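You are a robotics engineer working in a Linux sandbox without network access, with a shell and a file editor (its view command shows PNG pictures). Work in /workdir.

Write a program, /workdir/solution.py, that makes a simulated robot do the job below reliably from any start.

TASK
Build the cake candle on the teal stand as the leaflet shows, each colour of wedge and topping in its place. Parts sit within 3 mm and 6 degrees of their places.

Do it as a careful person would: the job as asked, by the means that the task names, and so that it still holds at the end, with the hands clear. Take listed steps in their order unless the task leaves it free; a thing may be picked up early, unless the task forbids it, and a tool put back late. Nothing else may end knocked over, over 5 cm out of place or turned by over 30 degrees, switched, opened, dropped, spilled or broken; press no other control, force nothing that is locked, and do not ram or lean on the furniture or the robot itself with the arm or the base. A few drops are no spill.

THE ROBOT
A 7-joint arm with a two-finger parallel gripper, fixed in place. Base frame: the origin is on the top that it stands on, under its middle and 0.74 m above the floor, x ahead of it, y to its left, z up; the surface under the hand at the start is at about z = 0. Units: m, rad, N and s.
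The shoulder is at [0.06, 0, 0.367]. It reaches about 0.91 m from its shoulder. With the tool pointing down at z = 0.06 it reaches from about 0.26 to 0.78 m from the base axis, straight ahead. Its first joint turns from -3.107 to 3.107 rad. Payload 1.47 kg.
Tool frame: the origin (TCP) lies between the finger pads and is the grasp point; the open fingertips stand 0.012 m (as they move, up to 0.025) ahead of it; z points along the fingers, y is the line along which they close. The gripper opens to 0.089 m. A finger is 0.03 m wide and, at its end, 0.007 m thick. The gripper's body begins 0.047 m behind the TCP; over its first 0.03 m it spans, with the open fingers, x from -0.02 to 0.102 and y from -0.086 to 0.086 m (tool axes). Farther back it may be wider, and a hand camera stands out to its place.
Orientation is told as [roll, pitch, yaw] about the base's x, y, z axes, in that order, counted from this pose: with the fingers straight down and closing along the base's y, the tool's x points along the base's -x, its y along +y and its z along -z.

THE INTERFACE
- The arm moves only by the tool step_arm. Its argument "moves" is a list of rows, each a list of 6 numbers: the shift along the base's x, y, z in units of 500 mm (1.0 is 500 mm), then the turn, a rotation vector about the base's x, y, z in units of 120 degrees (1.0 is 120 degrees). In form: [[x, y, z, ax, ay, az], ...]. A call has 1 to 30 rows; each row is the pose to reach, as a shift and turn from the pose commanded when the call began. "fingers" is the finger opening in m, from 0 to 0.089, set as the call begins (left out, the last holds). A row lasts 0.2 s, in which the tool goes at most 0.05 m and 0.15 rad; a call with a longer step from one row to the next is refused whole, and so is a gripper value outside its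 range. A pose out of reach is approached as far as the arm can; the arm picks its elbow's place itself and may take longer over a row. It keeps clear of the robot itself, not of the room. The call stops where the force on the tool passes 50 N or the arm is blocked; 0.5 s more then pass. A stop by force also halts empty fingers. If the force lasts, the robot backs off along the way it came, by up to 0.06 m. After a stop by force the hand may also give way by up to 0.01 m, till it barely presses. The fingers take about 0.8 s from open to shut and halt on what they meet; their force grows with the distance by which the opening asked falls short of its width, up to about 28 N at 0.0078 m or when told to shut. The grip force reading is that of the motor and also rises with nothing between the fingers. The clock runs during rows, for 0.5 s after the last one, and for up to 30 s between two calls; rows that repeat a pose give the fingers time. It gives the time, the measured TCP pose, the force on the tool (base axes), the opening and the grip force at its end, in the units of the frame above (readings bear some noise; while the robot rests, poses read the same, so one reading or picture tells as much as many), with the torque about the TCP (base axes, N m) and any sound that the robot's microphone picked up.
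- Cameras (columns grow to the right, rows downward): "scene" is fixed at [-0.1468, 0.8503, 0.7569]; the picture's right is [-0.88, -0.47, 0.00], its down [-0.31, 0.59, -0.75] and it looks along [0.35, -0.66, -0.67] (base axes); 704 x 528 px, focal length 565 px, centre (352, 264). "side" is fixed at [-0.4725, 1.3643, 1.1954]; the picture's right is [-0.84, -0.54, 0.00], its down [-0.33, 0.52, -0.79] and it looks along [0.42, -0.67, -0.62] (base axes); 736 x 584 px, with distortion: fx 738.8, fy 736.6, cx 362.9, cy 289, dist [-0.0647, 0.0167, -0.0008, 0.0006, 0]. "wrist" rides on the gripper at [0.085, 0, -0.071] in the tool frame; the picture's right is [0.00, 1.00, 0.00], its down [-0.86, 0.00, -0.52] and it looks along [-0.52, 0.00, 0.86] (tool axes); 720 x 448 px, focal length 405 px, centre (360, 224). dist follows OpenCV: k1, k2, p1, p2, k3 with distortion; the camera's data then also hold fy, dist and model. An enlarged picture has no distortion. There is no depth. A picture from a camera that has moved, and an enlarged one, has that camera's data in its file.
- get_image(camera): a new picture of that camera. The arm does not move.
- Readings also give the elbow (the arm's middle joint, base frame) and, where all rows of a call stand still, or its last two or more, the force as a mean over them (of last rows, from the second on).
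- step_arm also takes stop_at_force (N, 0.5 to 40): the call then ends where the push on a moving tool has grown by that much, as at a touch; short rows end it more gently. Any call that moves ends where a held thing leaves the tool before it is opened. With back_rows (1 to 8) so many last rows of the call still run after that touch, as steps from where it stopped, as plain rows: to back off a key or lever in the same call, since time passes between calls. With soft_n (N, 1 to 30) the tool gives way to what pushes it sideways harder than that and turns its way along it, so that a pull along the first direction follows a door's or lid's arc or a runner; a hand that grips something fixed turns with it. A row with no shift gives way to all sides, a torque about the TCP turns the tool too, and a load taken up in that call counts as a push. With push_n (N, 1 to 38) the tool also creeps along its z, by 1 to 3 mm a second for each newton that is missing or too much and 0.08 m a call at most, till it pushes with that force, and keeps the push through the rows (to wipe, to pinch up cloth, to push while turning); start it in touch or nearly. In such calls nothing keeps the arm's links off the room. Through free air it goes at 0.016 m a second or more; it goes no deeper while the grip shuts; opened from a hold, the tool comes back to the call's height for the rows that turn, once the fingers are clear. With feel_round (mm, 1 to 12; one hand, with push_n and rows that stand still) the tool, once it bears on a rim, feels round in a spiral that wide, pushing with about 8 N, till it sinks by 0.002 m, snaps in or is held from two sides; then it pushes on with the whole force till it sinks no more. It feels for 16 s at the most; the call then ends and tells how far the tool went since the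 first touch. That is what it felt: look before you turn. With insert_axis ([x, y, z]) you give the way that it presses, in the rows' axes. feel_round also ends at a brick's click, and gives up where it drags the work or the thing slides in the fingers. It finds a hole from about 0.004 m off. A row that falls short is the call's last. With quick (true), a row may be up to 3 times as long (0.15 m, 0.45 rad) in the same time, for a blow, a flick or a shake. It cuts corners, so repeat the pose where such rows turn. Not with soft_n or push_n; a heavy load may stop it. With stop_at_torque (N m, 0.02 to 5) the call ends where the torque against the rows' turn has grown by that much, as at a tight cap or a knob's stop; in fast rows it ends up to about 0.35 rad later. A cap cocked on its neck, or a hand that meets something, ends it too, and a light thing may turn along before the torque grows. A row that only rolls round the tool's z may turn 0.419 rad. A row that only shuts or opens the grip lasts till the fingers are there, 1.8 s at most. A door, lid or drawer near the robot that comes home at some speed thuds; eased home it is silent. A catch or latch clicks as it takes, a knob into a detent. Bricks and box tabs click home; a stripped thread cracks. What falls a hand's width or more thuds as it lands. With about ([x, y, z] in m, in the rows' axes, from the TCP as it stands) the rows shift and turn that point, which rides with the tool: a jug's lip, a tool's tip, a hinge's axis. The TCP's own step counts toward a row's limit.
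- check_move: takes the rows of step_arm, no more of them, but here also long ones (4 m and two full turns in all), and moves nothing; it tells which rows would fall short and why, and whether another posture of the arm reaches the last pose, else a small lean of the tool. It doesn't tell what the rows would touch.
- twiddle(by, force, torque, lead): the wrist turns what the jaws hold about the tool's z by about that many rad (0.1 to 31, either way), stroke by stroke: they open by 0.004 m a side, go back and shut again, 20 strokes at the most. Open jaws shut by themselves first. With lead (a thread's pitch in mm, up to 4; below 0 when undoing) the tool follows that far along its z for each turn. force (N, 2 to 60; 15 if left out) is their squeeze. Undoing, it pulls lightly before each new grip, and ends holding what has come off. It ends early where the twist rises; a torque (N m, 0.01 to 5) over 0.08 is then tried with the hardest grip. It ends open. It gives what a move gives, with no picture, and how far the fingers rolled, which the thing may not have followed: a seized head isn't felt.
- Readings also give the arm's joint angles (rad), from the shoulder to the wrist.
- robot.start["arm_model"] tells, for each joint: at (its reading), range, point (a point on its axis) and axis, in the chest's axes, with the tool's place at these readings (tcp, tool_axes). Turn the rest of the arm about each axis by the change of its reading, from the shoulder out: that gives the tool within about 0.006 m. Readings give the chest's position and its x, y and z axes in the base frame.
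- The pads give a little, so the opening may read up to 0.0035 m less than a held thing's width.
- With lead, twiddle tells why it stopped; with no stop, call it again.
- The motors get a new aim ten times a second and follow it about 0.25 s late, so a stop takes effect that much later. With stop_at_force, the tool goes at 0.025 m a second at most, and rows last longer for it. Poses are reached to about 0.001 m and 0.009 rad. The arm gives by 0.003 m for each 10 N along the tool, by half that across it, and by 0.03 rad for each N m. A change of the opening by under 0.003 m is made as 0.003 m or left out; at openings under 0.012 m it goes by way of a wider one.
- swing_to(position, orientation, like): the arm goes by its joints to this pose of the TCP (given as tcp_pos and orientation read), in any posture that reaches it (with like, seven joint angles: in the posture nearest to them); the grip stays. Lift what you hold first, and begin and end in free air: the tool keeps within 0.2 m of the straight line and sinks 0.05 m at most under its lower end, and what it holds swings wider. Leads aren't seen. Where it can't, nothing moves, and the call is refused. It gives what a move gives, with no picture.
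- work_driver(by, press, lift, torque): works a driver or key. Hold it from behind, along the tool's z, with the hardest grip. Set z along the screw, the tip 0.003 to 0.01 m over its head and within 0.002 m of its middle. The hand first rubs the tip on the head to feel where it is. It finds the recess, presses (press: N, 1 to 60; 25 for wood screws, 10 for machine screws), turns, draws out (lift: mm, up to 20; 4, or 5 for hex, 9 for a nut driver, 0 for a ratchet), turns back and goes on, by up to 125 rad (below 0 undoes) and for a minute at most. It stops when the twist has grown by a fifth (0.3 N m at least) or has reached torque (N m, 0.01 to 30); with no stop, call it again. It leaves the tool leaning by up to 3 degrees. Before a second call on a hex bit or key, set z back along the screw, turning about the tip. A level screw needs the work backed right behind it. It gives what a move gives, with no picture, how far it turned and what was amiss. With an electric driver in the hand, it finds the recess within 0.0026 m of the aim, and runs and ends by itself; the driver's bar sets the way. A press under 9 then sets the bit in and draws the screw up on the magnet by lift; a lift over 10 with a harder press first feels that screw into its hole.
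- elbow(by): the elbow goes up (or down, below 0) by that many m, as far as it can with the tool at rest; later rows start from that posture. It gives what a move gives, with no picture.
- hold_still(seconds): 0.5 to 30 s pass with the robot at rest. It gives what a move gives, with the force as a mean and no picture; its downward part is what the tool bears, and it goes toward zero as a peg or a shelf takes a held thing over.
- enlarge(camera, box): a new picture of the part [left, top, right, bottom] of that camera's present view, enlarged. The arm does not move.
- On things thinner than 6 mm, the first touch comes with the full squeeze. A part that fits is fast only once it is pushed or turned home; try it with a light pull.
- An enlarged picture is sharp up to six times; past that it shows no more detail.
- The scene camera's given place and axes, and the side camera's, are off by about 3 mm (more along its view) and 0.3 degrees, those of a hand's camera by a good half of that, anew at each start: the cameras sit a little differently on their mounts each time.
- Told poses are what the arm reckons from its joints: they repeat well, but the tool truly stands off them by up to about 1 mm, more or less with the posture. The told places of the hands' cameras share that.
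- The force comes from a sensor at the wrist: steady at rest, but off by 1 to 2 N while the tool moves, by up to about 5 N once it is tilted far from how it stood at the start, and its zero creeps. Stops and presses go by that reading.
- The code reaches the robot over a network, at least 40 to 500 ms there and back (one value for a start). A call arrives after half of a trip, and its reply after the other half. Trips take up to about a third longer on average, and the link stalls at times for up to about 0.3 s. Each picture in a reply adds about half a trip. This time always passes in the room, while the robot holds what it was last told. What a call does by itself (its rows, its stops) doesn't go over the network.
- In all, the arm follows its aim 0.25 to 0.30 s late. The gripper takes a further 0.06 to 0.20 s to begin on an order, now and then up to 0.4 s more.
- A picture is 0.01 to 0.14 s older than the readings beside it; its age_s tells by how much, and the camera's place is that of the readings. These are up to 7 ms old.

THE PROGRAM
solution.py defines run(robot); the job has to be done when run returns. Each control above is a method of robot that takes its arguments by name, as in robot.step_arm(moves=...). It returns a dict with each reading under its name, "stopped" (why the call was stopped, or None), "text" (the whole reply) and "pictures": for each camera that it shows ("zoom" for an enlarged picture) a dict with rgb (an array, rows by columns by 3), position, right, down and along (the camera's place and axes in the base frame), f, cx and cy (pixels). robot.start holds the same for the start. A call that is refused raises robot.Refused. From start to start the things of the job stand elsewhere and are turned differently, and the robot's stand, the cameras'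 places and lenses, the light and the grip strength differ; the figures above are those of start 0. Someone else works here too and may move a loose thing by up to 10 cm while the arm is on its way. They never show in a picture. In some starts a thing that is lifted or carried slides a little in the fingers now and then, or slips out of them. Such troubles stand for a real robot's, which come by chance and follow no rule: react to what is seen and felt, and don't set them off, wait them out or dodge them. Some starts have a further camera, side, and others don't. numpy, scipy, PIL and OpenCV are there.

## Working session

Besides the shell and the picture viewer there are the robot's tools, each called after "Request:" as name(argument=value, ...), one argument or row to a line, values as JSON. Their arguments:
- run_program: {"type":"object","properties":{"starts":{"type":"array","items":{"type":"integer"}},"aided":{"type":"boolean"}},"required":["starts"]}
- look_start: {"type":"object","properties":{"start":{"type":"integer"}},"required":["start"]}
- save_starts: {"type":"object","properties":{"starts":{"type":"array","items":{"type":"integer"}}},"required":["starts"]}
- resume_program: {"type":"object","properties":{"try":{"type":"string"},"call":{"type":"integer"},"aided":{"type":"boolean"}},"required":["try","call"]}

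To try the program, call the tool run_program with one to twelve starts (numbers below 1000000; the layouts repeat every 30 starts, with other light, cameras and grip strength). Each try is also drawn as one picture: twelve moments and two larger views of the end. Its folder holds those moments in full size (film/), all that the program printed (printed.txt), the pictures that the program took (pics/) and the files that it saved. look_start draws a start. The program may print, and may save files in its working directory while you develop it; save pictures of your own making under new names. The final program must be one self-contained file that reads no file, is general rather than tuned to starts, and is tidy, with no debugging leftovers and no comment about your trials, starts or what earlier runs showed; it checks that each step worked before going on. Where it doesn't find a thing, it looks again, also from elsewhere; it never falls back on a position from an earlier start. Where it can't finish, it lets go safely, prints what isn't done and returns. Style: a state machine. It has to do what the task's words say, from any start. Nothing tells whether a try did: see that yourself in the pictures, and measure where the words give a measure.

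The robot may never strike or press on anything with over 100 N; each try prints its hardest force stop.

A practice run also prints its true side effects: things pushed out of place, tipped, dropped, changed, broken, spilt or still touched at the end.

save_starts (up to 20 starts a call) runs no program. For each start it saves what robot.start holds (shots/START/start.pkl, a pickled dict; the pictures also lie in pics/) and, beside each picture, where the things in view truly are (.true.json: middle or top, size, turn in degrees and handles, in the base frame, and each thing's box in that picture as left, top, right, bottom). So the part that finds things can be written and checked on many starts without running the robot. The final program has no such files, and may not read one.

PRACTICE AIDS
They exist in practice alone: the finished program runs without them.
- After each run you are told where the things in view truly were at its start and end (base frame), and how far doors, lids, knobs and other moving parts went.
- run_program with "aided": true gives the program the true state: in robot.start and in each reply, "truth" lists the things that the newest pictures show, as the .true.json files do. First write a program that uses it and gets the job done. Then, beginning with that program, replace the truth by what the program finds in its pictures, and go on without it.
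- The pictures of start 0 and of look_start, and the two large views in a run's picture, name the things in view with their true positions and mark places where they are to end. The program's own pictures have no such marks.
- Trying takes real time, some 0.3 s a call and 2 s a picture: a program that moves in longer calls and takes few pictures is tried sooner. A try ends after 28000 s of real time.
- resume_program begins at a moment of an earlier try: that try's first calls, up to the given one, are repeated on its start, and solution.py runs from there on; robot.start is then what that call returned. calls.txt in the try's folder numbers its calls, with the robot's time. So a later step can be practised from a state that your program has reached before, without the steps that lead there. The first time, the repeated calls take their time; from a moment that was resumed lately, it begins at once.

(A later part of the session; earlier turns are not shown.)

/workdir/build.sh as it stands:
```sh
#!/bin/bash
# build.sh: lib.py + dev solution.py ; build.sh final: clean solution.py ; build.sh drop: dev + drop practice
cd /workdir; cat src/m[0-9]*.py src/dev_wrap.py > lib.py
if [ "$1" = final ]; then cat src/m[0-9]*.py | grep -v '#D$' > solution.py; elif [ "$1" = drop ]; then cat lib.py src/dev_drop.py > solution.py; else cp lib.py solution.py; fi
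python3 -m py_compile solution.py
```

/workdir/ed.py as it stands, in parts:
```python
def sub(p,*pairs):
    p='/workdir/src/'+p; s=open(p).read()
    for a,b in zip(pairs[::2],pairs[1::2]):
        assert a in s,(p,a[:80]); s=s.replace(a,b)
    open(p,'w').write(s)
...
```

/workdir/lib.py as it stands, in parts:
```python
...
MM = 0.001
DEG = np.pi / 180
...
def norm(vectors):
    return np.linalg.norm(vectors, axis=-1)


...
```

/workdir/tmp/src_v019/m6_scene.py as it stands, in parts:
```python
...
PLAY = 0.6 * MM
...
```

```bash
cd /workdir && cat src/m6_scene.py
```

```text
# ---------------------------------------------------------------- what is where

HOVERS = {"wedge": 60 * MM, "candle": 60 * MM, "topping": 45 * MM, "flower": 45 * MM}
# Shifts and turns from its slot: within which a part counts as being there, as being in
# its place, and as sitting so well that it isn't worth setting down again.
NEAR_SLOT = (8 * MM, 30 * DEG)
TOLERANCE = (2.8 * MM, 5.5 * DEG)
WELL_PLACED = {"wedge": (1.3 * MM, 2.5 * DEG), "candle": (1.1 * MM, 2.5 * DEG),
               "topping": (2.3 * MM, 5.5 * DEG), "flower": (1.8 * MM, 3.5 * DEG)}
VIEW_TO_VIEW = freedom((1.2 * MM * EX, 1.2 * MM * EY, 0.5 * MM * EZ))
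NUDGED = freedom((0.7 * MM * EX, 0.7 * MM * EY), (0.015 * EZ,))
NEARBY = [np.zeros(6)] + [np.r_[2.2 * MM * heading(a), 0, 0, 0] for a in circle(6)]
PLAY = 0.6 * MM
CUP_TILT = 68 * DEG     # a topping so tilted lies with its belly in a hole and its peg beside it


@dataclass(eq=False)
class Part(Thing):
    """A part of the kit, with the views that show it where it is now."""
    views: list = field(default_factory=list)
    tries: int = 0
    looks: int = 0
    fallen: bool = False    # whether it has dropped since it was last taken
    lead: float = 0.0       # how much better it fits the views than if it lay otherwise

    def remember(self, view):
        """Keep the nearest views, one from each direction."""
        kept = []
        for other in best_views([view] + self.views, self.middle, 9):
            if all(self.parallax(other, each) > 15 * DEG for each in kept):
                kept.append(other)
        self.views = kept[:4]

    def parallax(self, first, second):
        return np.arccos(min(unit(first.eye - self.middle) @ unit(second.eye - self.middle), 1))

    def close_views(self):
        return [view for view in self.views if norm(view.eye - self.middle) < 0.26]

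    def side_on(self, view):
        ray = unit(view.eye - self.middle)
        return ray[2] < np.cos(35 * DEG) and abs(ray @ self.frame[:3, 2]) < 0.6

    @property
    def sure(self):
        """Whether it has been seen well enough to tell how it lies."""
        if self.upright and self.level < 3 * MM and not self.fallen and not self.kind.waist:
            return True
        views = self.close_views()
        return (any(self.parallax(*pair) > 35 * DEG for pair in itertools.combinations(views, 2))
                and self.lead > 0.08 and (self.upright or any(map(self.side_on, views))))


@dataclass(eq=False)
class Slot:
    """A place in the cake: on the stand, or on the part in the slot that carries it."""
    step: int
    kind: Kind
    frame: np.ndarray
    carrier: "Slot" = None
    part: Part = None
    done: bool = False
    tries: int = 0
    fills: int = 0


def leaflet_slots():
    """The cake as the leaflet shows it, with the stand's -y towards the reader."""
    slots = []
    sectors = 2 * [("pink", "strawberry"), ("brown", "cream swirl"), ("yellow", "blueberry")]
    for k, (colour, topping) in enumerate(sectors):
        frame = flat_pose(0, 0, STAND_FLOOR, (60 * k - 90) * DEG) @ pose(WEDGE_RADIUS * EX)
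        wedge = Slot(2 + k // 3, KINDS[colour + " wedge"], frame)
        slots += [wedge, Slot(5, KINDS[topping], pose(WEDGE_HOLE - PEG_LENGTH * EZ), wedge)]
    candle = Slot(4, KINDS["candle"], pose(STAND_FLOOR * EZ))
    return slots + [candle, Slot(6, KINDS["flower"], pose(CANDLE_SEAT * EZ), candle)]


class Scene:
    """What the robot believes to be where."""

    def __init__(self):
        self.robot = Thing(ROBOT, np.eye(4))
        self.stand = self.leaflet = self.rack = None
        self.parts = []
        self.missing = []       # parts that have gone from where they were last seen
        self.mistakes = []      # things that weren't there at a second look
        self.slots = leaflet_slots()
        self.clutter = Clutter()
        cells = square(0.88, 0.04) + BASE_AXIS + 10 * MM * EZ
        self.cells = cells[(norm(cells - BASE_AXIS) < 0.9) & (cells[:, 0] > -0.15)]
        self.sightings = np.zeros(len(self.cells))

    def fixtures(self):
        return [t for t in (self.robot, self.leaflet, self.stand, self.rack) if t]

    def things(self, *without):
        return [t for t in self.fixtures() + self.parts if t not in without]

    def around(self, view, *things):
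        return in_line(self.things(*things), things[0].middle, [view])

    def seated(self, family=None):
        return [s.part for s in self.slots if s.part and family in (None, s.kind.family)]

    def loose(self, kind=None):
        return [p for p in self.parts if p not in self.seated() and kind in (None, p.kind)]

    def lacking(self, kind):
        return kind.count - sum(part.kind is kind for part in self.parts)

    def on_cake(self, thing):
        return thing.middle[2] > 20 * MM and self.stand.covers(thing.middle, 0)

    def bounds(self, visited):
        """The sides within which there is no wall: round the table as far as it has been seen
        and where the hand has been, open towards the reader."""
        sides = footprint(np.vstack([self.clutter.bare, ROBOT.corners, visited]))
        if not self.leaflet:
            return sides
        back, foot = self.leaflet.frame[:2, 1], self.leaflet.frame[:2, 3]
        return np.vstack([sides[sides[:, :2] @ back > -0.8],
                          np.r_[back, -back @ foot - WALL_BEHIND_LEAFLET]])

    # -- the slots

    def base(self, slot):
        return slot.carrier.part if slot.carrier else self.stand

    def due(self, slot):
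        """The frame in which the leaflet shows a slot's part."""
        return (self.due(slot.carrier) if slot.carrier else self.stand.frame) @ slot.frame

    def misfit(self, slot, part):
        """How far a part is shifted and turned from a slot."""
        due = part.kind.twin(self.due(slot), part.frame)
        return np.array([norm(part.middle - place(due, part.kind.middle)),
                         angle_between(due, part.frame)])

    def settle(self):
        """Work out which part is in which slot, and whether it sits well enough there."""
        for slot in self.slots:
            fitting = [part for part in self.parts if part.kind is slot.kind and self.base(slot)]
            slot.part = next((p for p in fitting if all(self.misfit(slot, p) < NEAR_SLOT)), None)
            if slot.part:
                slot.part.frame = slot.kind.twin(slot.part.frame, self.due(slot))
            limits = TOLERANCE if slot.done or slot.fills > 2 else WELL_PLACED[slot.kind.family]
            was = slot.done  #D
            slot.done = bool(slot.part) and all(self.misfit(slot, slot.part) < limits)
            if slot.part and not (was and slot.done): D("misfit", slot.done, self.misfit(slot, slot.part) / (MM, DEG), slot.part)  #D

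    def unseat(self, part):
        for slot in self.slots:
            if slot.part is part:
                slot.part, slot.done = None, False

    # -- taking in pictures

    def map_table(self, view):
        self.clutter.find_table(view, self.things())
        self.sightings += coverage(view.tool[None], self.cells, self.fixtures())[0]

    def carve(self, views):
        tall = [t for t in (self.robot, self.leaflet) if t]
        for view in views:
            self.clutter.carve(view, self.things(*tall), tall)

    def find_fixtures(self, views):
        if not self.stand:
            self.stand = next(iter(find(STAND, views, [self.robot])), None)
        if self.stand:
            self.leaflet = find_leaflet(views, self.stand) or self.leaflet

    def discover(self, views, held=None):
        """Look in views for the things whose places aren't known."""
        self.rack = self.rack or find_rack(views, self.things())
        for kind in (kind for kind in KINDS.values() if self.lacking(kind)):
            lost = [part for part in self.missing if part.kind is kind]
            bases = [thing for thing in self.things(held) if lost and thing.deck]
            for thing in self.strays(kind, views, bases)[:self.lacking(kind)]:
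                part = Part(kind, thing.frame, best_views(views, thing.middle))
                if lost:
                    self.missing.remove(lost[0])
                    part.fallen = lost.pop(0).fallen
                self.parts.append(part)
                D("found", part)  #D

    def strays(self, kind, views, bases=()):
        """Things of a kind that show in views and aren't known yet, the likeliest first."""
        return [thing for thing in find(kind, views, self.things(), bases)
                if self.clutter.over_table(thing.middle, -0.04) and not self.is_decoy(thing)
                and not self.leaflet.covers(thing.middle, 7 * MM)]

    def is_decoy(self, thing):
        """Whether something at a thing's place has more than once been mistaken for its like."""
        return sum(other.kind is thing.kind and norm(other.middle - thing.middle) < 0.06
                   for other in self.mistakes) > 1

    def presence(self, thing, view):
        """True or False where a view tells whether a thing is still in its place, else None."""
        ray = view.eye - thing.middle
        if (view.depth(thing.middle) > 0.6 or unit(ray)[2] < np.sin(GRAZING)
                or not view.frames(view.project(thing.middle), -60)):
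            return None
        doubt = 1.5 * MM + 0.008 * ray @ ray / ray[2]
        sights, scores = match(thing.kind, thing.frame, [view], self.around(view, thing),
                               square(doubt, doubt / 3))
        best = np.argmax(sights * scores)
        if sights[best, 0] > 0.3 and scores[best, 0] > 0.55:
            return True
        return False if sights.min() > 0.6 and scores.max() < 0.3 else None

    def observe(self, view, held=None):
        """Keep up with loose parts that have been moved, and with the clutter."""
        for part in (part for part in self.loose() if part is not held):
            there = self.presence(part, view)
            if there:
                part.remember(view)
            elif there is None:
                self.follow(part, view)
            else:
                D("gone", part)  #D
                self.relocate(part, view)
        self.map_table(view)
        self.discover([view], held)
        self.carve([view])

    def follow(self, part, view):
        """Move a part that is out of sight to where a stray one like it shows close by."""
        if self.lacking(part.kind) or view.depth(part.middle) > 0.4:
            return
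        for thing in self.strays(part.kind, [view])[:1]:
            if norm(thing.middle - part.middle) < 0.11:
                D("moved", part, thing)  #D
                part.frame, part.views, part.looks = thing.frame, [view], 0

    def forget(self, part):
        """Give up a part's place."""
        self.unseat(part)
        self.parts.remove(part)
        self.missing.append(Part(part.kind, part.frame, fallen=part.fallen))
        if not part.fallen or part.views:
            self.mistakes.append(part)

    def relocate(self, part, view):
        """Fit a part anew with a view; tells whether it is still there."""
        if self.on_cake(part):
            self.fit_cake(view, part)
        others = self.things(part)
        part.remember(view)
        earlier = part.close_views() if len(part.close_views()) > 1 else part.views
        fits = []
        for views in ([view, *(v for v in earlier if v is not view)], [view]):
            thing, score, lead = locate(part.kind, part.middle, views, others, 9 * MM,
                                        base_under(others, part.middle), part.frame,
                                        part.fallen or part.kind.tumbled(part.frame))
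            here = agreement(*match(part.kind, thing.frame, [view], others))[0]
            D("relocate", len(views), round(score, 2), round(here, 2), round(lead, 2), thing)  #D
            if score > 0.42 and here > 0.25:
                fits.append((here + 0.25 * (len(views) > 1), thing.frame, views, lead))
            if len(views) == 1 or here > 0.7:
                break
        if not fits:
            self.forget(part)
            return False
        _, frame, part.views, part.lead = max(fits, key=lambda fit: fit[0])
        part.frame = part.kind.twin(frame, part.frame)
        return True

    def move_stand(self, frame):
        """Move the stand and all that is on it."""
        motion = frame @ np.linalg.inv(self.stand.frame)
        for thing in [self.stand] + self.seated():
            thing.frame = motion @ thing.frame

    def fit_cake(self, view, without=None):
        """Fit the stand with its wedges as they show from where the hand is now; tells
        whether they are still there, or None where the view shows too little of them."""
        self.move_stand(shifted(self.stand.frame, -self.stand.frame[2, 3] * EZ))
        body = [self.stand] + [part for part in self.seated("wedge") if part is not without]
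        copies = [Thing(thing.kind, thing.frame) for thing in body]
        quality = refine_best(copies, [view], self.around(view, *body), VIEW_TO_VIEW, NEARBY)
        D("cake", round(quality, 2), (copies[0].middle - self.stand.middle) / MM, copies[0])  #D
        if quality > 0.35 and self.presence(copies[0], view) is not False:
            self.move_stand(copies[0].frame)
            return True
        return False if any(self.presence(thing, view) is False for thing in body) else None

    def fit_base(self, base, view):
        """Fit a thing that a part is to be set down on; tells whether it is still there."""
        if base is self.rack:
            motions = np.hstack([VIEW_TO_VIEW, freedom(turns=(0.01 * EZ,))])
            base.frame = shifted(base.frame, -base.frame[2, 3] * EZ)
            quality = refine_best([base], [view], self.around(view, base), motions, NEARBY)
            D("rack", round(quality, 2), base)  #D
            return quality > 0.25
        if base is self.robot:
            return True
        there = self.fit_cake(view)
        if not there:
            return there is None
        if base is not self.stand:
            refine([base], [view], self.around(view, base), NUDGED)
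        return self.presence(base, view) is not False

    def review(self, view):
        """Fit the stand and then each part in the cake; tells whether the stand is there."""
        there = self.fit_cake(view)
        if not there:
            return there is None
        refine([self.stand], [view], self.around(view, self.stand), NUDGED[:, :2])
        for part in self.seated():
            there = self.presence(part, view)
            if there:
                refine([part], [view], self.around(view, part), NUDGED)
                part.remember(view)
            elif there is False:
                D("stirred", part)  #D
                part.views, part.looks = [], 0
                self.relocate(part, view)
        return True

    def refind_stand(self, view):
        """Find the stand and its turn near its last place; tells whether it is there."""
        if self.seated("wedge") and self.fit_cake(view):
            return self.review(view)
        frame, score = best_match(STAND, [self.stand.frame], [view], self.seated(),
                                  square(0.12, 3 * MM), slack=2.5 * MM)
        D("refind", round(score, 2), (frame - self.stand.frame)[:3, 3] / MM)  #D
        if score < 0.4:
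            return False
        self.move_stand(frame)
        if self.seated("wedge"):
            frames = [self.stand.frame @ flat_pose(0, 0, 0, a) for a in span(80 * DEG, DEG)]
            scores = np.array([sum(agreement(*match(
                wedge.kind, frame @ np.linalg.inv(self.stand.frame) @ wedge.frame, [view]))[0]
                for wedge in self.seated("wedge")) for frame in frames])
            self.move_stand(frames[int(np.median(np.flatnonzero(scores > scores.max() - 0.05)))])
            return self.review(view)
        there = bool(self.fit_cake(view))
        facing = yaw_of(self.leaflet.frame)
        yaw = facing + wrap(rib_bearing(self.stand, [view]) - facing, 60 * DEG)
        self.stand.frame = flat_pose(*self.stand.frame[:3, 3], yaw)
        return there

    # -- where a part can go

    def slot_goals(self, slot):
        """Goals in a slot, as near to the leaflet's place as the play of a peg or wick allows."""
        base = self.base(slot)
        offset = (np.linalg.inv(base.frame) @ self.due(slot) - slot.frame)[:3, 3] * (1, 1, 0)
        seat = shifted(slot.frame, unit(offset) * min(norm(offset), PLAY))
        drops = (0, 2 * MM, 4 * MM) if slot.kind.waist else (0,)
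        return [Goal(base, seat @ flat_pose(0, 0, 0, spin), HOVERS[slot.kind.family],
                     drop / (1.2 * MM), drop)
                for spin in circle(slot.kind.turns or 24) for drop in drops]

    def free_spots(self, part, count=6):
        """Spots of bare table with much room round them, within easy reach, and their costs."""
        cells = self.clutter.bare[self.clutter.over_table(self.clutter.bare, 0.08)]
        others = self.things(part)
        filled = np.vstack([place(t.frame, t.kind.cloud[::4]) for t in others]
                           + [self.clutter.foreign(self.things())])
        room = KDTree(filled[:, :2]).query(cells[:, :2])[0]
        behind = (cells - self.leaflet.frame[:3, 3]) @ self.leaflet.frame[:3, 1]
        merit = (np.minimum(room, 0.12) - 0.05 * norm(cells - self.stand.middle)
                 - 0.5 * np.maximum(np.abs(norm(cells - BASE_AXIS) - 0.47) - 0.1, 0))
        merit[(room < part.kind.radius + 15 * MM) | (behind > 0)] = -np.inf
        spots = []
        while len(spots) < count and np.isfinite(merit).any():
            spots.append((cells[merit.argmax()], 30 * (0.12 - merit.max())))
            merit[norm(cells - spots[-1][0]) < 0.07] = -np.inf
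        return spots

    def table_goals(self, part, rotation, cost=0.0):
        """Goals on free table for a part that is turned so, with any yaw."""
        return [Goal(self.robot, part.kind.resting(spot, turn(yaw * EZ) @ rotation),
                     HOVERS[part.kind.family], cost + crowded)
                for spot, crowded in self.free_spots(part) for yaw in circle(12)]

    def rack_goals(self, part, rotation, cost, drops):
        """Goals in the rack's free holes for a topping that is turned so, with any yaw."""
        free = [hole for hole, mouth in zip(RACK_HOLES, self.rack.sockets) if all(
            norm(other.middle - mouth) > other.kind.radius + 20 * MM
            for other in self.parts if other is not part)]
        return [Goal(self.rack, part.kind.nested(hole, turn(yaw * EZ) @ rotation),
                     HOVERS["topping"], cost + drop / (1.2 * MM), drop)
                for hole in free for yaw in circle(12) for drop in drops]

    def righting_goals(self, part):
        """Goals short of the cake at which a part is nearer to standing than it is now."""
        kind, rotation, goals = part.kind, part.frame[:3, :3], []
        worst = kind.fall(rotation) - 20 * DEG
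        for laid in kind.laid(rotation)[bool(kind.waist):]:
            if kind.fall(laid) < worst:
                goals += self.table_goals(part, laid, 1 + (kind.fall(laid) / (36 * DEG)) ** 2)
        if self.rack and kind.waist and worst > 0:
            goals += self.rack_goals(part, tipped(rotation, 0), 0, (0, 2 * MM, 4 * MM))
            if worst > CUP_TILT:
                goals += self.rack_goals(part, tipped(rotation, CUP_TILT), 5, (0,))
        return goals
```

```bash
cd /workdir && cat src/m7_job.py
```

```text
# ---------------------------------------------------------------- the state machine

class State(enum.Enum):
    SURVEY = enum.auto()     # find the stand, the leaflet and the parts
    ALIGN = enum.auto()      # measure the rack, and where the stand is and how it is turned
    CHOOSE = enum.auto()     # pick the next part and plan its transfer
    INSPECT = enum.auto()    # look at it from another side to tell how it lies
    SEARCH = enum.auto()     # look for a part that is missing
    APPROACH = enum.auto()   # go over the part and look at it again
    GRIP = enum.auto()       # take it and lift it
    CARRY = enum.auto()      # bring it over its goal, measure both
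    DIVERT = enum.auto()     # find another goal for a part that can't be set down at its own
    SET_DOWN = enum.auto()   # lower it till it touches
    RELEASE = enum.auto()    # let go and rise
    CHECK = enum.auto()      # see where it has ended
    REVIEW = enum.auto()     # look over the finished cake
    RETIRE = enum.auto()     # take the hand away and report
    DONE = enum.auto()


MOST_CHOICES = 300
MOST_TRIES = 12
MOST_LOOKS = 4
MOST_SEARCHES = 36
VIEWS_PER_SWEEP = 7
MOST_ALIGNMENTS = 8
LOOKING_HEIGHT = 0.38
TOUCH = 4.0
EASY_TRANSFER = 11.0
# How far above its goal a part may touch and still go home when it is let go, and the
# shifts that are tried in turn where it touches higher.
SEATING = {"wedge": 1.8 * MM, "candle": 2.5 * MM, "topping": 5.5 * MM, "flower": 4.5 * MM}
RETRIES = [np.zeros(3)] + [(1.3 + 0.2 * k) * MM * heading(2.4 * k) for k in range(6)]


class Job:
    """Each state is the method of its name, which returns the next state."""

    def __init__(self, robot):
        self.robot = robot
        self.arm = Arm(robot)
        self.scene = Scene()
        self.mount = np.eye(4)
        self.shunned = []       # tool poses that the arm failed to reach
        self.bumps = np.zeros((0, 3))       # where the hand has met something unseen
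        self.first_reach = np.vstack([place(self.arm.tool, places.reshape(-1, 3))
                                      for places, _ in hand_balls([FULLY_OPEN])])
        self.choices = self.searches = self.sweeps = self.alignments = 0
        self.slot = None        # the slot that the present transfer fills, if it fills one
        self.part = None
        self.transfer = None
        self.held = None        # the part's frame in the tool's, while it is held
        self.origin = None      # the goal that puts it back where it was taken
        self.landings = self.diversions = 0
        self.aligned = self.reviewed = False

    def run(self):
        state = State.SURVEY
        while state is not State.DONE:
            D("--", state.name)  #D
            state = getattr(self, state.name.lower())()

    # -- moving and looking

    def obstacles(self, *without):
        scene = self.scene
        return Obstacles(self.arm.kinematics, scene.things(*without),
                         np.vstack([scene.clutter.foreign(scene.things()), self.bumps]),
                         scene.bounds(self.first_reach), 0 if scene.leaflet else 0.28,
                         self.shunned)

    def travel(self, goal, replans=3):
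        """Go round the obstacles to a tool pose; tells whether the tool got there."""
        arm, carrying = self.arm, self.held is not None
        joints, good = arm.kinematics.solve(goal[None])
        load = place(self.held, self.part.kind.cloud[::6]) if carrying else None
        route = good[0] and self.obstacles(self.part if carrying else None).route(
            arm.joints, joints[0], arm.opening, load)
        if not route:
            D("no route", good)  #D
            return False
        stops = [*arm.kinematics.forward(np.array(route))[0][:-1], goal]
        for stop, posture in zip(stops, route):
            before, joints = arm.aim, arm.joints
            if not arm.swing(stop, posture):
                if arm.bumped:
                    ahead = shifted(arm.tool, 0.02 * unit((stop - before)[:3, 3]))
                    self.bumps = np.vstack([self.bumps, place(ahead, BODY_BALLS[0][0] * MM),
                                            ahead[:3, 3]])
                    arm.swing(before, joints)
                return False
            if stop is not goal and np.abs(arm.joints - posture).max() > 0.3:
                D("replan", arm.joints, posture)  #D
                return replans > 0 and self.travel(goal, replans - 1)
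        return True

    def look(self):
        picture = self.robot.get_image(camera="wrist")["pictures"]["wrist"]
        return View(picture, self.mount, self.arm.tool, self.arm.opening)

    def look_from(self, tools, costs):
        """A view from the cheapest of the tool poses that the arm can get to, or None."""
        obstacles = self.obstacles()
        joints, good = self.arm.kinematics.solve(tools)
        room = np.minimum(obstacles.hand_room(tools, self.arm.opening), obstacles.arm_room(joints))
        usable = np.flatnonzero(good & (room > 12 * MM) & np.isfinite(costs))
        for k in usable[np.argsort((costs + effort(joints, self.arm.joints))[usable])][:8]:
            if self.travel(tools[k]):
                return self.look()
        return None

    def look_over(self, centre, directions, distance):
        """A view of as much as may be of the table that has been seen least round a centre."""
        scene = self.scene
        wanted = np.exp(-(norm(scene.cells - centre) / 0.55) ** 4) * 0.3 ** scene.sightings
        if scene.leaflet:
            ahead = place(np.linalg.inv(scene.leaflet.frame), scene.cells)[:, 1]
            wanted *= ahead < WALL_BEHIND_LEAFLET
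        wanted *= ~screened(centre + 5 * EZ, scene.fixtures(), scene.cells) + 0.0
        targets = np.unique(np.round(scene.cells[np.argsort(-wanted)[:300]] / 0.12), axis=0) * 0.12
        tools = camera_tools(targets, directions, distance, 8)
        tools = tools[norm((tools[:, :3, 3] - centre)[:, :2]) < 0.55]
        gains = coverage(tools, scene.cells, scene.fixtures()) @ wanted
        return self.look_from(tools, 6 - 6 * gains / max(gains.max(), 1e-9))

    def look_at(self, thing, distance, lean, avoid=()):
        """A view of a thing from about so far aslant, and not from the given places."""
        directions = [EZ] + [direction for slant in (15, 30, 42, 54)
                             for direction in leaning(slant * DEG, circle(12))]
        tools = camera_tools([thing.middle], directions, distance)
        rays = unit((tools @ CAMERA)[:, :3, 3] - thing.middle)
        costs = ((np.arccos(np.minimum(rays[:, 2], 1)) - lean) / (20 * DEG)) ** 2
        if not thing.upright:
            costs += 4 * (rays @ thing.frame[:3, 2]) ** 2
        for eye in avoid:
            costs += 3 * np.maximum(rays @ unit(eye - thing.middle), 0) ** 3
        shown = coverage(tools, place(thing.frame, thing.kind.corners[::3]),
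                         self.scene.things(thing, *self.scene.seated()))
        return self.look_from(tools, costs + 6 * (1 - shown.mean(1)))

    def holding(self):
        return not self.arm.emptied and abs(self.arm.opening - self.transfer.width) < 4.5 * MM

    def hover(self):
        """The tool's pose over the part that it is to take."""
        return shifted(self.part.frame @ self.transfer.grasp, self.transfer.way)

    def landing(self):
        """The tool's pose that puts the held part at its goal."""
        return self.transfer.goal.frame @ np.linalg.inv(self.held)

    def room(self, tool, way, opening):
        """How much room there is for the hand to come down a way to a pose and go back."""
        return self.obstacles(self.part).visit(
            tool[None], way[None], np.array([[self.transfer.width], [opening]]))[0][0]

    def plan(self, slot):
        """Plan the part's next transfer: to the slot if that is easy, else to where it stands
        straighter or has more room."""
        scene, part = self.scene, self.part
        planner = functools.partial(plan_transfer, self.obstacles(part), part,
                                    present=self.arm.joints)
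        direct = staged = None
        if not part.kind.tumbled(part.frame):
            direct = planner(scene.slot_goals(slot))
        if not direct or direct.cost > EASY_TRANSFER:
            staged = planner(scene.righting_goals(part))
        if not direct and not staged and part is not slot.part:
            staged = planner(scene.table_goals(part, part.kind.settled(part.frame[:3, :3])),
                             rough=True)
        self.slot, self.transfer = (None, staged) if staged else (slot, direct)
        D("plan", part, scene.slots.index(slot), direct, staged)  #D

    def lose_part(self):
        """The part has left the fingers."""
        print("The", self.part.kind.name, "slipped out of the fingers.")
        D("SLIP", self.part)  #D
        self.part.frame = shifted(self.arm.tool, -self.arm.tool[2, 3] * EZ) @ self.held
        self.part.fallen, self.held = True, None
        self.scene.forget(self.part)
        return State.SEARCH

    # -- the states

    def survey(self):
        scene, arm = self.scene, self.arm
        arm.slide(shifted(arm.aim, max(LOOKING_HEIGHT - arm.aim[2, 3], 0) * EZ))
        start, views, gauges = arm.aim[:3, 3] * (1, 1, 0), [self.look()], []
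        scene.map_table(views[0])
        while len(views) < (7 if scene.leaflet else 16):
            view = self.look_over(scene.stand.middle if scene.stand else start,
                                  [EZ] + leaning(20 * DEG, circle(6)), 0.52)
            if not view:
                break
            views.append(view)
            if not gauges:
                for opening in (0.048, 0.02):
                    arm.fingers(opening)
                    gauges.append(self.look())
                arm.fingers(FULLY_OPEN)
            self.mount = calibrate(views + gauges)
            scene.find_fixtures(views)
            scene.map_table(view)
            D("survey", view.eye, scene.stand, scene.leaflet)  #D
        if not scene.leaflet:
            print("The stand and the leaflet were not found.")
            return State.RETIRE
        scene.discover(views)
        scene.carve(views)
        return State.ALIGN

    def align(self):
        scene = self.scene
        self.alignments += 1
        view = scene.rack and self.look_at(scene.rack, 0.36, 0)
        if view:
            scene.rack = find_rack([view], scene.things(scene.rack)) or scene.rack
            scene.observe(view)
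            D("rack", scene.rack)  #D
        eyes = []
        for distance in (0.3, 0.42, 0.5) if self.alignments <= MOST_ALIGNMENTS else ():
            view = self.look_at(scene.stand, distance, 25 * DEG * bool(scene.seated()), eyes)
            if view and scene.refind_stand(view):
                scene.observe(view)
                self.aligned = True
                return State.CHOOSE
            eyes += [view.eye] if view else []
        print("The stand could not be measured.")
        return State.RETIRE

    def choose(self):
        scene = self.scene
        self.choices += 1
        if not self.aligned:
            return State.ALIGN
        scene.settle()
        slots = [s for s in scene.slots if not s.done and (s.tries < MOST_TRIES or not s.part)]
        if not slots or self.choices > MOST_CHOICES:
            return State.RETIRE if self.reviewed else State.REVIEW
        step = min(slot.step for slot in slots)
        pairs = [(slot, part) for slot in slots if slot.step == step
                 for part in ([slot.part] if slot.part else scene.loose(slot.kind))]
        if not pairs:
            return State.SEARCH
        slot, part = min(pairs, key=lambda pair: (
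            pair[1].tries // 3 - 2 * scene.on_cake(pair[1]), pair[1].upright))
        self.part = part
        if not part.sure and part.looks < MOST_LOOKS:
            return State.INSPECT
        self.plan(slot)
        (slot if slot.part else part).tries += 1 if self.transfer else 3
        doubtful = not self.transfer and part.looks >= MOST_LOOKS and not part.close_views()
        if doubtful or part.tries > MOST_TRIES:
            scene.forget(part)
            return State.SEARCH
        return State.APPROACH if self.transfer else State.INSPECT

    def inspect(self):
        part = self.part
        part.looks += 1
        self.arm.fingers(FULLY_OPEN)
        view = self.look_at(part, 0.18, (35 if part.upright else 50) * DEG,
                            [view.eye for view in part.close_views() or part.views[:1]])
        if view:
            self.scene.relocate(part, view)
            self.scene.observe(view)
        return State.CHOOSE

    def search(self):
        scene = self.scene
        self.searches += 1
        if self.searches > MOST_SEARCHES:
            return State.RETIRE
        self.arm.fingers(FULLY_OPEN)
        lost = next((part for part in scene.missing if part.looks < 3 and not scene.is_decoy(part)),
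                    None)
        if lost:
            view = self.look_at(lost, 0.3, 20 * DEG * lost.looks, [v.eye for v in lost.views])
            lost.looks += 1
            lost.views += [view] if view else []
        else:
            if self.sweeps % VIEWS_PER_SWEEP == 0:
                scene.sightings[:] = 0
            if self.sweeps == 2 * VIEWS_PER_SWEEP:
                scene.mistakes.clear()
            slant = (20, 40)[self.sweeps // VIEWS_PER_SWEEP % 2] * DEG
            self.sweeps += 1
            view = self.look_over(scene.stand.middle, [EZ] + leaning(slant, circle(6)), 0.4)
        if view:
            scene.observe(view)
        return State.CHOOSE

    def approach(self):
        scene, part, transfer = self.scene, self.part, self.transfer
        self.arm.fingers(transfer.opening)
        if not self.travel(self.hover()):
            self.shunned.append(part.frame @ transfer.grasp)
            return State.CHOOSE
        view = self.look()
        scene.relocate(part, view)
        scene.observe(view)
        if part not in scene.parts or not part.sure and part.looks < MOST_LOOKS:
            return State.CHOOSE
        near = (norm((self.hover() - self.arm.aim)[:3, 3]) < 10 * MM
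                and angle_between(self.hover(), self.arm.aim) < 12 * DEG)
        room = self.room(part.frame @ transfer.grasp, transfer.way, transfer.opening)
        D("near", near, "room", room / MM)  #D
        return State.GRIP if near and room > -0.2 * MM else State.CHOOSE

    def grip(self):
        arm, part, transfer = self.arm, self.part, self.transfer
        tool = part.frame @ transfer.grasp
        arm.slide(self.hover())
        part.views, part.looks = [], 0
        short = arm.lower(tool, transfer.way, TOUCH + 1)
        if short > 2 * MM:
            D("TOUCHED", short / MM)  #D
            self.shunned.append(tool)
            arm.slide(shifted(arm.aim, transfer.way))
            return State.CHOOSE
        arm.fingers(0)
        D("grip", arm.opening / MM, transfer.width / MM, (arm.tool - tool)[:3, 3] / MM)  #D
        if transfer.goal.base is self.scene.robot and arm.opening > 0.65 * transfer.width:
            transfer.width = min(arm.opening, transfer.width)
        if not self.holding():
            arm.fingers(max(transfer.opening, arm.opening + RELEASE_GAP))
            arm.slide(shifted(arm.aim, transfer.way))
            return State.CHOOSE
        self.scene.unseat(part)
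        self.held = np.linalg.inv(arm.tool) @ part.frame
        self.held[1, 3] = np.linalg.inv(transfer.grasp)[1, 3]
        self.origin = Goal(self.scene.robot, part.frame, transfer.goal.hover, 12)
        self.landings = self.diversions = self.searches = self.sweeps = 0
        self.reviewed = part.fallen = False
        arm.slide(shifted(arm.aim, transfer.way))
        return State.CARRY

    def carry(self):
        scene, part, goal = self.scene, self.part, self.transfer.goal
        arrived = self.holding() and self.travel(shifted(self.landing(), goal.hover * EZ))
        if not self.holding():
            return self.lose_part()
        if not arrived:
            self.shunned.append(self.landing())
            return State.DIVERT
        view = self.look()
        part.frame = view.tool @ self.held
        before = np.linalg.inv(view.tool) @ part.frame  #D
        quality = fit_held(part, view)
        D("held", round(quality, 2), part, (np.linalg.inv(view.tool) @ part.frame - before)[:3, 3] / MM, angle_between(view.tool @ before, part.frame) / DEG)  #D
        if quality > 0.3:
            self.held = np.linalg.inv(view.tool) @ part.frame
        scene.observe(view, part)
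        if not scene.fit_base(goal.base, view):
            self.slot, self.aligned = None, False
            return State.DIVERT
        room = self.room(self.landing(), goal.hover * EZ, self.transfer.width + RELEASE_GAP)
        D("room", room / MM)  #D
        return State.SET_DOWN if room > -1.5 * MM or self.diversions > 2 else State.DIVERT

    def divert(self):
        scene, part, transfer = self.scene, self.part, self.transfer
        self.diversions += 1
        self.landings = 0
        part.frame = self.arm.tool @ self.held
        goals = scene.table_goals(part, part.kind.settled(part.frame[:3, :3]), 6) + [self.origin]
        if self.slot and self.diversions < 2:
            goals += scene.slot_goals(self.slot)
        goal = self.diversions < 6 and best_goal(
            self.obstacles(part), np.linalg.inv(self.held), transfer.width, goals)
        D("divert", goal and goal.frame[:3, 3])  #D
        if not goal or goal.base is scene.robot:
            self.slot = None
        if goal:
            transfer.goal = goal
            return State.CARRY
        print("There is no way to a place for the", part.kind.name, "- it is put straight down.")
        below = shifted(part.frame, -part.level * EZ)
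        transfer.goal = Goal(scene.robot, below, transfer.goal.hover)
        self.arm.lower(self.landing(), EZ, TOUCH, 2 * MM)
        return State.RELEASE

    def set_down(self):
        arm, goal = self.arm, self.transfer.goal
        landing = shifted(self.landing(), RETRIES[self.landings])
        above = shifted(landing, goal.hover * EZ)
        arm.slide(above)
        short = np.inf
        if self.holding():
            short = arm.lower(landing, EZ, TOUCH, 0 if goal.drop else 1.5 * MM)
        D("short", short / MM, (arm.tool - landing)[:3, 3] / MM)  #D
        if not self.holding():
            return self.lose_part()
        self.landings += 1
        leeway = 15 * MM if goal.base is self.scene.robot else SEATING[self.part.kind.family]
        if short + goal.drop < leeway + (self.landings > 3) * 1.5 * MM:
            return State.RELEASE
        arm.slide(above, 0.05)
        if self.landings < (len(RETRIES) if goal.base is not self.scene.robot else 2):
            return State.CARRY
        self.shunned.append(landing)
        self.diversions += 1
        return State.DIVERT

    def release(self):
        arm, part, goal = self.arm, self.part, self.transfer.goal
        part.frame = goal.base.frame @ goal.seat
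        self.held = None
        if self.slot:
            self.slot.fills += 1
        arm.fingers(self.transfer.width + RELEASE_GAP)
        arm.slide(shifted(arm.aim, goal.hover * EZ), 0.06)
        return State.CHECK

    def check(self):
        scene, part = self.scene, self.part
        if self.slot:
            view = self.look_at(part, 0.21, (30 if part.kind.waist else 15) * DEG,
                                [scene.stand.middle + 0.11 * EZ])
        else:
            view = self.look()
        if not view:
            return State.CHOOSE
        if self.slot:
            self.aligned = scene.review(view)
        scene.relocate(part, view)
        scene.settle()
        scene.observe(view)
        return State.CHOOSE

    def review(self):
        eyes = []
        for _ in range(2):
            view = self.look_at(self.scene.stand, 0.26, 25 * DEG, eyes)
            if view:
                self.aligned &= self.scene.review(view)
                eyes.append(view.eye)
        self.reviewed = True
        return State.CHOOSE

    def retire(self):
        if self.scene.stand:
            self.look_at(self.scene.stand, 0.35, 0)
        for slot in self.scene.slots:
            if not slot.done:
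                print(f"Not done: a {slot.kind.name} of step {slot.step} is not in its place.")
        if all(slot.done for slot in self.scene.slots):
            print("The cake is built.")
        return State.DONE


def run(robot):
    Job(robot).run()
```

```bash
cd /workdir && cat score.py src/dev_wrap.py && cat tmp/meas.py | head -60; ls; ls tries 2>/dev/null | tail -5; df -h /workdir | tail -1
```

```text
"""score.py RUNPREFIX: end state of aided runs against the leaflet + trace summary"""
import sys,glob,pickle,re,collections,numpy as np
def wrap(a,p): return (a+p/2)%p-p/2
def score(T):
    st=[t for t in T if 'stand' in t['name']]
    if not st: return 'no stand in truth'
    st=st[0]; c=np.array(st['centre'][:2]); bad=[]; worst=0; wa=0
    want=[]
    for k,(col,top,z) in enumerate(2*[('pink','strawberry',.079),('brown','swirl',.078),('yellow','blueberry',.074)]):
        a=np.radians(st['yaw']+60*k-90); h=np.array([np.cos(a),np.sin(a)])
        want+=[(col+' wax',np.r_[c+.0462*h,.054],np.degrees(a),360),(top,np.r_[c+.052*h,z],0,0)]
    want+=[('centre candle',np.r_[c,.075],0,0),('flower',np.r_[c,.105],st['yaw'],60)]
    for n,p,yaw,per in want:
        C=[t for t in T if n in t['name']]
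        if not C: bad.append(n+' unseen'); continue
        t=min(C,key=lambda t:np.linalg.norm(t['centre']-p)); d=np.linalg.norm(t['centre']-p)*1e3
        a=max(abs(wrap(t['yaw']-yaw,per)) if per else 0,t['tilt'])
        if d>3 or a>6: bad.append('%s %.1fmm %.0fdeg'%(n,d,a))
        else: worst=max(worst,d); wa=max(wa,a)
    return ('OK' if not bad else 'BAD '+'; '.join(bad))+' (worst %.1fmm %.0fdeg)'%(worst,wa)
if __name__=='__main__':
  for pre in sys.argv[1:]:
    for r in sorted(glob.glob(f'runs/{pre}*')):
        try: L=pickle.load(open(r+'/log.pkl','rb'))
        except Exception as e: print(r,e); continue
        T=[]
        for e in L[-2:]:
            for t in (e[2].get('truth') or []) if isinstance(e[2],dict) else []:
                if t not in T: T.append(t)
        tr=open(r+'/trace.txt').read(); c=collections.Counter(re.findall(r'-- (\w+)',tr))
        clock=[e[2]['clock'] for e in L if isinstance(e[2],dict) and 'clock' in e[2]][-1]
        print(r[5:],'L%d'%(int(r.split('start')[1])%30),score(T) if T else '-','|',' '.join(f'{k[:5].lower()}{c[k]}' for k in ('ALIGN','INSPECT','SEARCH','APPROACH','GRIP','CARRY','RELEASE') ),'stop%d ref%d'%(tr.count('STOPPED'),tr.count('REFUSED')),'TB'*('Traceback' in tr),'%ds'%clock,tr.split('\n')[-2].split()[2] if 'Traceback' not in tr else '')


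# ================= dev only
import pickle as _pk, time as _time, traceback as _tb
_TRUE={'pink wax cake wedge':'pink wedge','brown wax cake wedge':'brown wedge','yellow wax cake wedge':'yellow wedge','wax strawberry':'strawberry','wax blueberry':'blueberry','wax cream swirl':'cream swirl','cream centre candle':'candle','purple wax flower':'flower','topping rack':'rack','leaflet':'leaflet'}
_T={'truth':[],'out':None,'n':0,'pic':0,'t0':_time.process_time()}
def _name(t): return 'stand' if 'stand' in t['name'] else _TRUE.get(t['name'])
def _fmt(x):
    if isinstance(x,Thing):
        c=place(x.frame,(x.kind.corners.min(0)+x.kind.corners.max(0))/2)
        s='<%s %s t%.0f y%.0f'%(x.kind.name,np.round(c*1000).astype(int).tolist(),tilt_of(x.frame)/DEG,(yaw_of(x.frame) if x.upright else bearing(x.frame[:3,2]))/DEG)
        if x.kind.family=='wedge' and not x.upright: s+=' up%s'%np.round(x.frame[2,:3],1).tolist()
        T=[t for t in _T['truth'] if _name(t)==x.kind.name]
        if T:
            t=min(T,key=lambda t:norm(t['centre']-c)); s+=' ERR %s t%.0f'%(np.round((c-t['centre'])*1000,1).tolist(),t['tilt'])
            if x.kind.turns or x.kind.family in('stand','leaflet'): s+=' dy%.1f'%(wrap(yaw_of(x.frame)-t['yaw']*DEG,2*np.pi/(x.kind.turns or 1))/DEG)
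        return s+'>'
    if isinstance(x,Transfer):
        G=x.goal.frame@x.grasp
        return '<cost%.1f w%.0f op%.0f way%.0f place%.0f goal %s t%.0f drop%.1f>'%(x.cost,x.width*1e3,x.opening*1e3,np.arccos(x.way[2]/norm(x.way))/DEG,180-tilt_of(G)/DEG,np.round(x.goal.frame[:3,3]*1e3).astype(int).tolist(),tilt_of(x.goal.frame)/DEG,x.goal.drop*1e3)
    if isinstance(x,np.ndarray): return str(np.round(x,2 if x.dtype!=bool else 0).tolist()) if x.dtype!=bool else str(x.tolist())
    if isinstance(x,(float,np.floating)): return '%.2f'%x
    return str(x)
def D(*a):
    if a[0]=='held' and 'log' in _T: _T['log'][_T['last']][2]['held']=(a[2].kind.name,a[2].frame.copy())
    if _T['out']: _T['out'].write('%4d p%-3d %5.0fs '%(_T['n'],_T['pic'],_time.process_time()-_T['t0'])+' '.join(map(_fmt,a))+'\n'); _T['out'].flush()
class _Rec:
    def __init__(s,r):
        s._r=r; s.Refused=r.Refused; s.start={k:v for k,v in r.start.items() if k!='truth'}; s.log=[('start',{},s._slim(r.start))]
    def _slim(s,r):
        r=dict(r)
        if r.get('pictures'): r['pictures']={k:{a:(cv2.imencode('.png',b)[1] if a=='rgb' else b) for a,b in p.items()} for k,p in r['pictures'].items()}
        return r
    def __getattr__(s,name):
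        def call(**kw):
            _T['n']+=1
            try: r=getattr(s._r,name)(**kw)
            except s.Refused as e: s.log.append((name,kw,str(e))); D('REFUSED',name,e); raise
            s.log.append((name,kw,s._slim(r)))
            if r.get('pictures'): _T['pic']+=1; _T['truth']=r.get('truth') or []; _T['last']=len(s.log)-1; _T['log']=s.log
            if r.get('stopped') and not(kw.get('stop_at_force')): D('STOPPED',name,r['stopped'])
            return {k:v for k,v in r.items() if k!='truth'}
        return call
_run=run
def run(robot):
    _T['out']=open('trace.txt','w'); rec=_Rec(robot)
    try: _run(rec)
    except Exception: D(_tb.format_exc()); print(_tb.format_exc()[-600:])
    finally:
        try:
            for cam in ('scene','wrist'): rec.get_image(camera=cam)
        except Exception: pass
        _pk.dump(rec.log,open('log.pkl','wb'))
import sys,glob; sys.path.insert(0,'/workdir')
from logs import *
from lib import _name
def exact(st):
    a=np.radians(st['yaw']); R=turn(a*EZ)[:2,:2]; c=R@(np.round(R.T@np.array(st['centre'][:2])/.01)*.01)
    return c if norm(c-st['centre'][:2])<.0008 else np.array(st['centre'][:2])
rows=[]
for run in sys.argv[2:]:
    P=[d for d in load(run) if d['cam']=='wrist']; mount=mount_of(P); st=next(t for d in P for t in d['truth'] if 'stand' in t['name']); c=exact(st)
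    tr=open(f'runs/{run}/trace.txt').read().split('\n'); state={}; cur=None
    import re
    marks=[(int(l.split()[0]),l.split()[-1]) for l in tr if re.match(r'\s*\d+ p\d+ +\d+s -- ',l)]
    for d in P:
        S=[m for n,m in marks if n<d['n']]
        if not S or S[-1] not in('CHECK','REVIEW','RETIRE','DONE'): continue
        v=view(d,mount); s=Scene(); s.stand=Thing(STAND,flat_pose(*c,0,st['yaw']*DEG)); true={}
        if not v.frames(v.project(s.stand.middle),30) or norm(v.eye-s.stand.middle)>.42: continue
        for slot in s.slots:
            due=s.due(slot); mid=place(due,(slot.kind.corners.min(0)+slot.kind.corners.max(0))/2)
            for t in d['truth']:
                if _name(t)==slot.kind.name and norm(t['centre']-mid)<.005:
                    slot.part=Part(slot.kind,due); s.parts.append(slot.part); true[slot]=(np.array(t['centre'])-mid)@due[:3,:2]/MM
        if len(s.seated('wedge'))<6 or not s.fit_cake(v): continue
        refine([s.stand],[v],s.around(v,s.stand),NUDGED[:,:2])
        for k,slot in enumerate(s.slots):
            p=slot.part
            if not p or not s.presence(p,v): continue
            for _ in range(2): q=refine([p],[v],s.around(v,p),NUDGED)
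            due=s.due(slot); r=(v.eye-p.middle)@due[:3,:3]
            rows.append(dict(run=run,n=d['n'],state=S[-1],k=k,kind=p.kind.name,m=(p.frame-due)[:3,3]@due[:3,:2]/MM,t=true[slot],q=q,ray=r))
pickle.dump(rows,open(sys.argv[1],'wb'))
__pycache__
base0.py
bias.py
build.sh
cakefv.py
colstat.py
colstat2.py
data.py
dev.py
diffstat.py
ed.py
endcheck.py
endstat.py
exp1.py
exp2.py
exp3.py
findtest.py
fingercal.py
geo.py
handview.py
heldfit.py
heldfv.py
heldstat.py
heldview.py
lab.py
layouts.py
leaf.py
lib.py
logs.py
look1.py
lying.py
mkexp.py
mont.py
ov.py
pics
plan.py
plantest.py
plotlay.py
racktest.py
rd.py
replay.py
rim.py
runs
score.py
shots
solution.py
src
st.py
start0
stripes.py
t18.py
t18b.py
tmp
topeps.py
topeval.py
topeval2.py
topexp.py
toplab.py
tops.py
topview.py
tr.py
truth.py
v2.py
/dev/vda        252G   10G   72G  13% /
```

```bash
cd /workdir && cat ed.py st.py endcheck.py; grep -n "def fit_held" -A45 src/m4_find.py
```

```text
def sub(p,*pairs):
    p='/workdir/src/'+p; s=open(p).read()
    for a,b in zip(pairs[::2],pairs[1::2]):
        assert a in s,(p,a[:80]); s=s.replace(a,b)
    open(p,'w').write(s)
def cut(p,start,end,new):
    p='/workdir/src/'+p; s=open(p).read(); a=s.index(start); b=s.index(end,a) if end else len(s)
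    open(p,'w').write(s[:a]+new+s[b:])
"""st.py RUN regex [a b]: compact trace grep"""
import sys,re,glob
r=glob.glob(f'runs/{sys.argv[1]}')[0]; a,b=(int(sys.argv[3]),int(sys.argv[4])) if len(sys.argv)>3 else (0,1e9); last=None
for l in open(r+'/trace.txt'):
    m=re.match(r'\s*(\d+) (p\d+) +\d+s (.*)',l)
    if not m: print(l.rstrip()[:200]); continue
    s=m[3].replace(', ',',').replace('cream swirl','sw').replace('strawberry','str').replace('blueberry','blu').replace(' wedge','').replace(' drop0.0','').replace(' way0','')
    if a<=int(m[1])<=b and re.search(sys.argv[2],s) and s!=last: print(m[1],s[:190]); last=s
"""endcheck.py FILE: rows 'start | stand x y yaw | pink x y yaw; ...' in mm, from the reported true end state"""
import sys,numpy as np
order='P S B C Y U P S B C Y U K F'.split()
for line in open(sys.argv[1]):
    if not line.strip(): continue
    s,st,rest=line.split('|'); cx,cy,Y=map(float,st.split()); rows=[list(map(float,r.split())) for r in rest.split(';')]
    assert len(rows)==14,(s,len(rows)); used=set(); worst=(0,''); wa=0
    for n,r in zip(order,rows):
        p=np.array(r[:2])-(cx,cy)
        if n in 'KF':
            e=np.hypot(*p); a=abs((r[2]-Y+30)%60-30) if n=='F' else 0
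        else:
            k0='PBY'.find(n) if n in 'PBY' else 'SCU'.find(n); R=46.2 if n in 'PBY' else 52
            c=[(np.hypot(*(p-R*np.array([np.cos(np.radians(Y+60*k-90)),np.sin(np.radians(Y+60*k-90))]))),k) for k in (k0,k0+3)]
            e,k=min(c); assert (n,k) not in used; used.add((n,k))
            a=abs((r[2]-(Y+60*k-90)+180)%360-180) if n in 'PBY' else 0
        worst=max(worst,(e,n)); wa=max(wa,a)
    print(s,'worst shift %.1f mm (%s), worst turn %.0f deg'%(*worst,wa),'OK' if worst[0]<3 and wa<6 else 'OUT')
```

```bash
cd /workdir && cp -r src tmp/src_final_a && python3 - <<'E'
from ed import *
sub('m6_scene.py','"topping": (2.3 * MM, 5.5 * DEG)','"topping": (1.0 * MM, 5.5 * DEG)',
 'min(norm(offset), PLAY))','min(norm(offset), PLAY * (1 + slot.fills)))')
E
./build.sh
```

```text
(no output)
```

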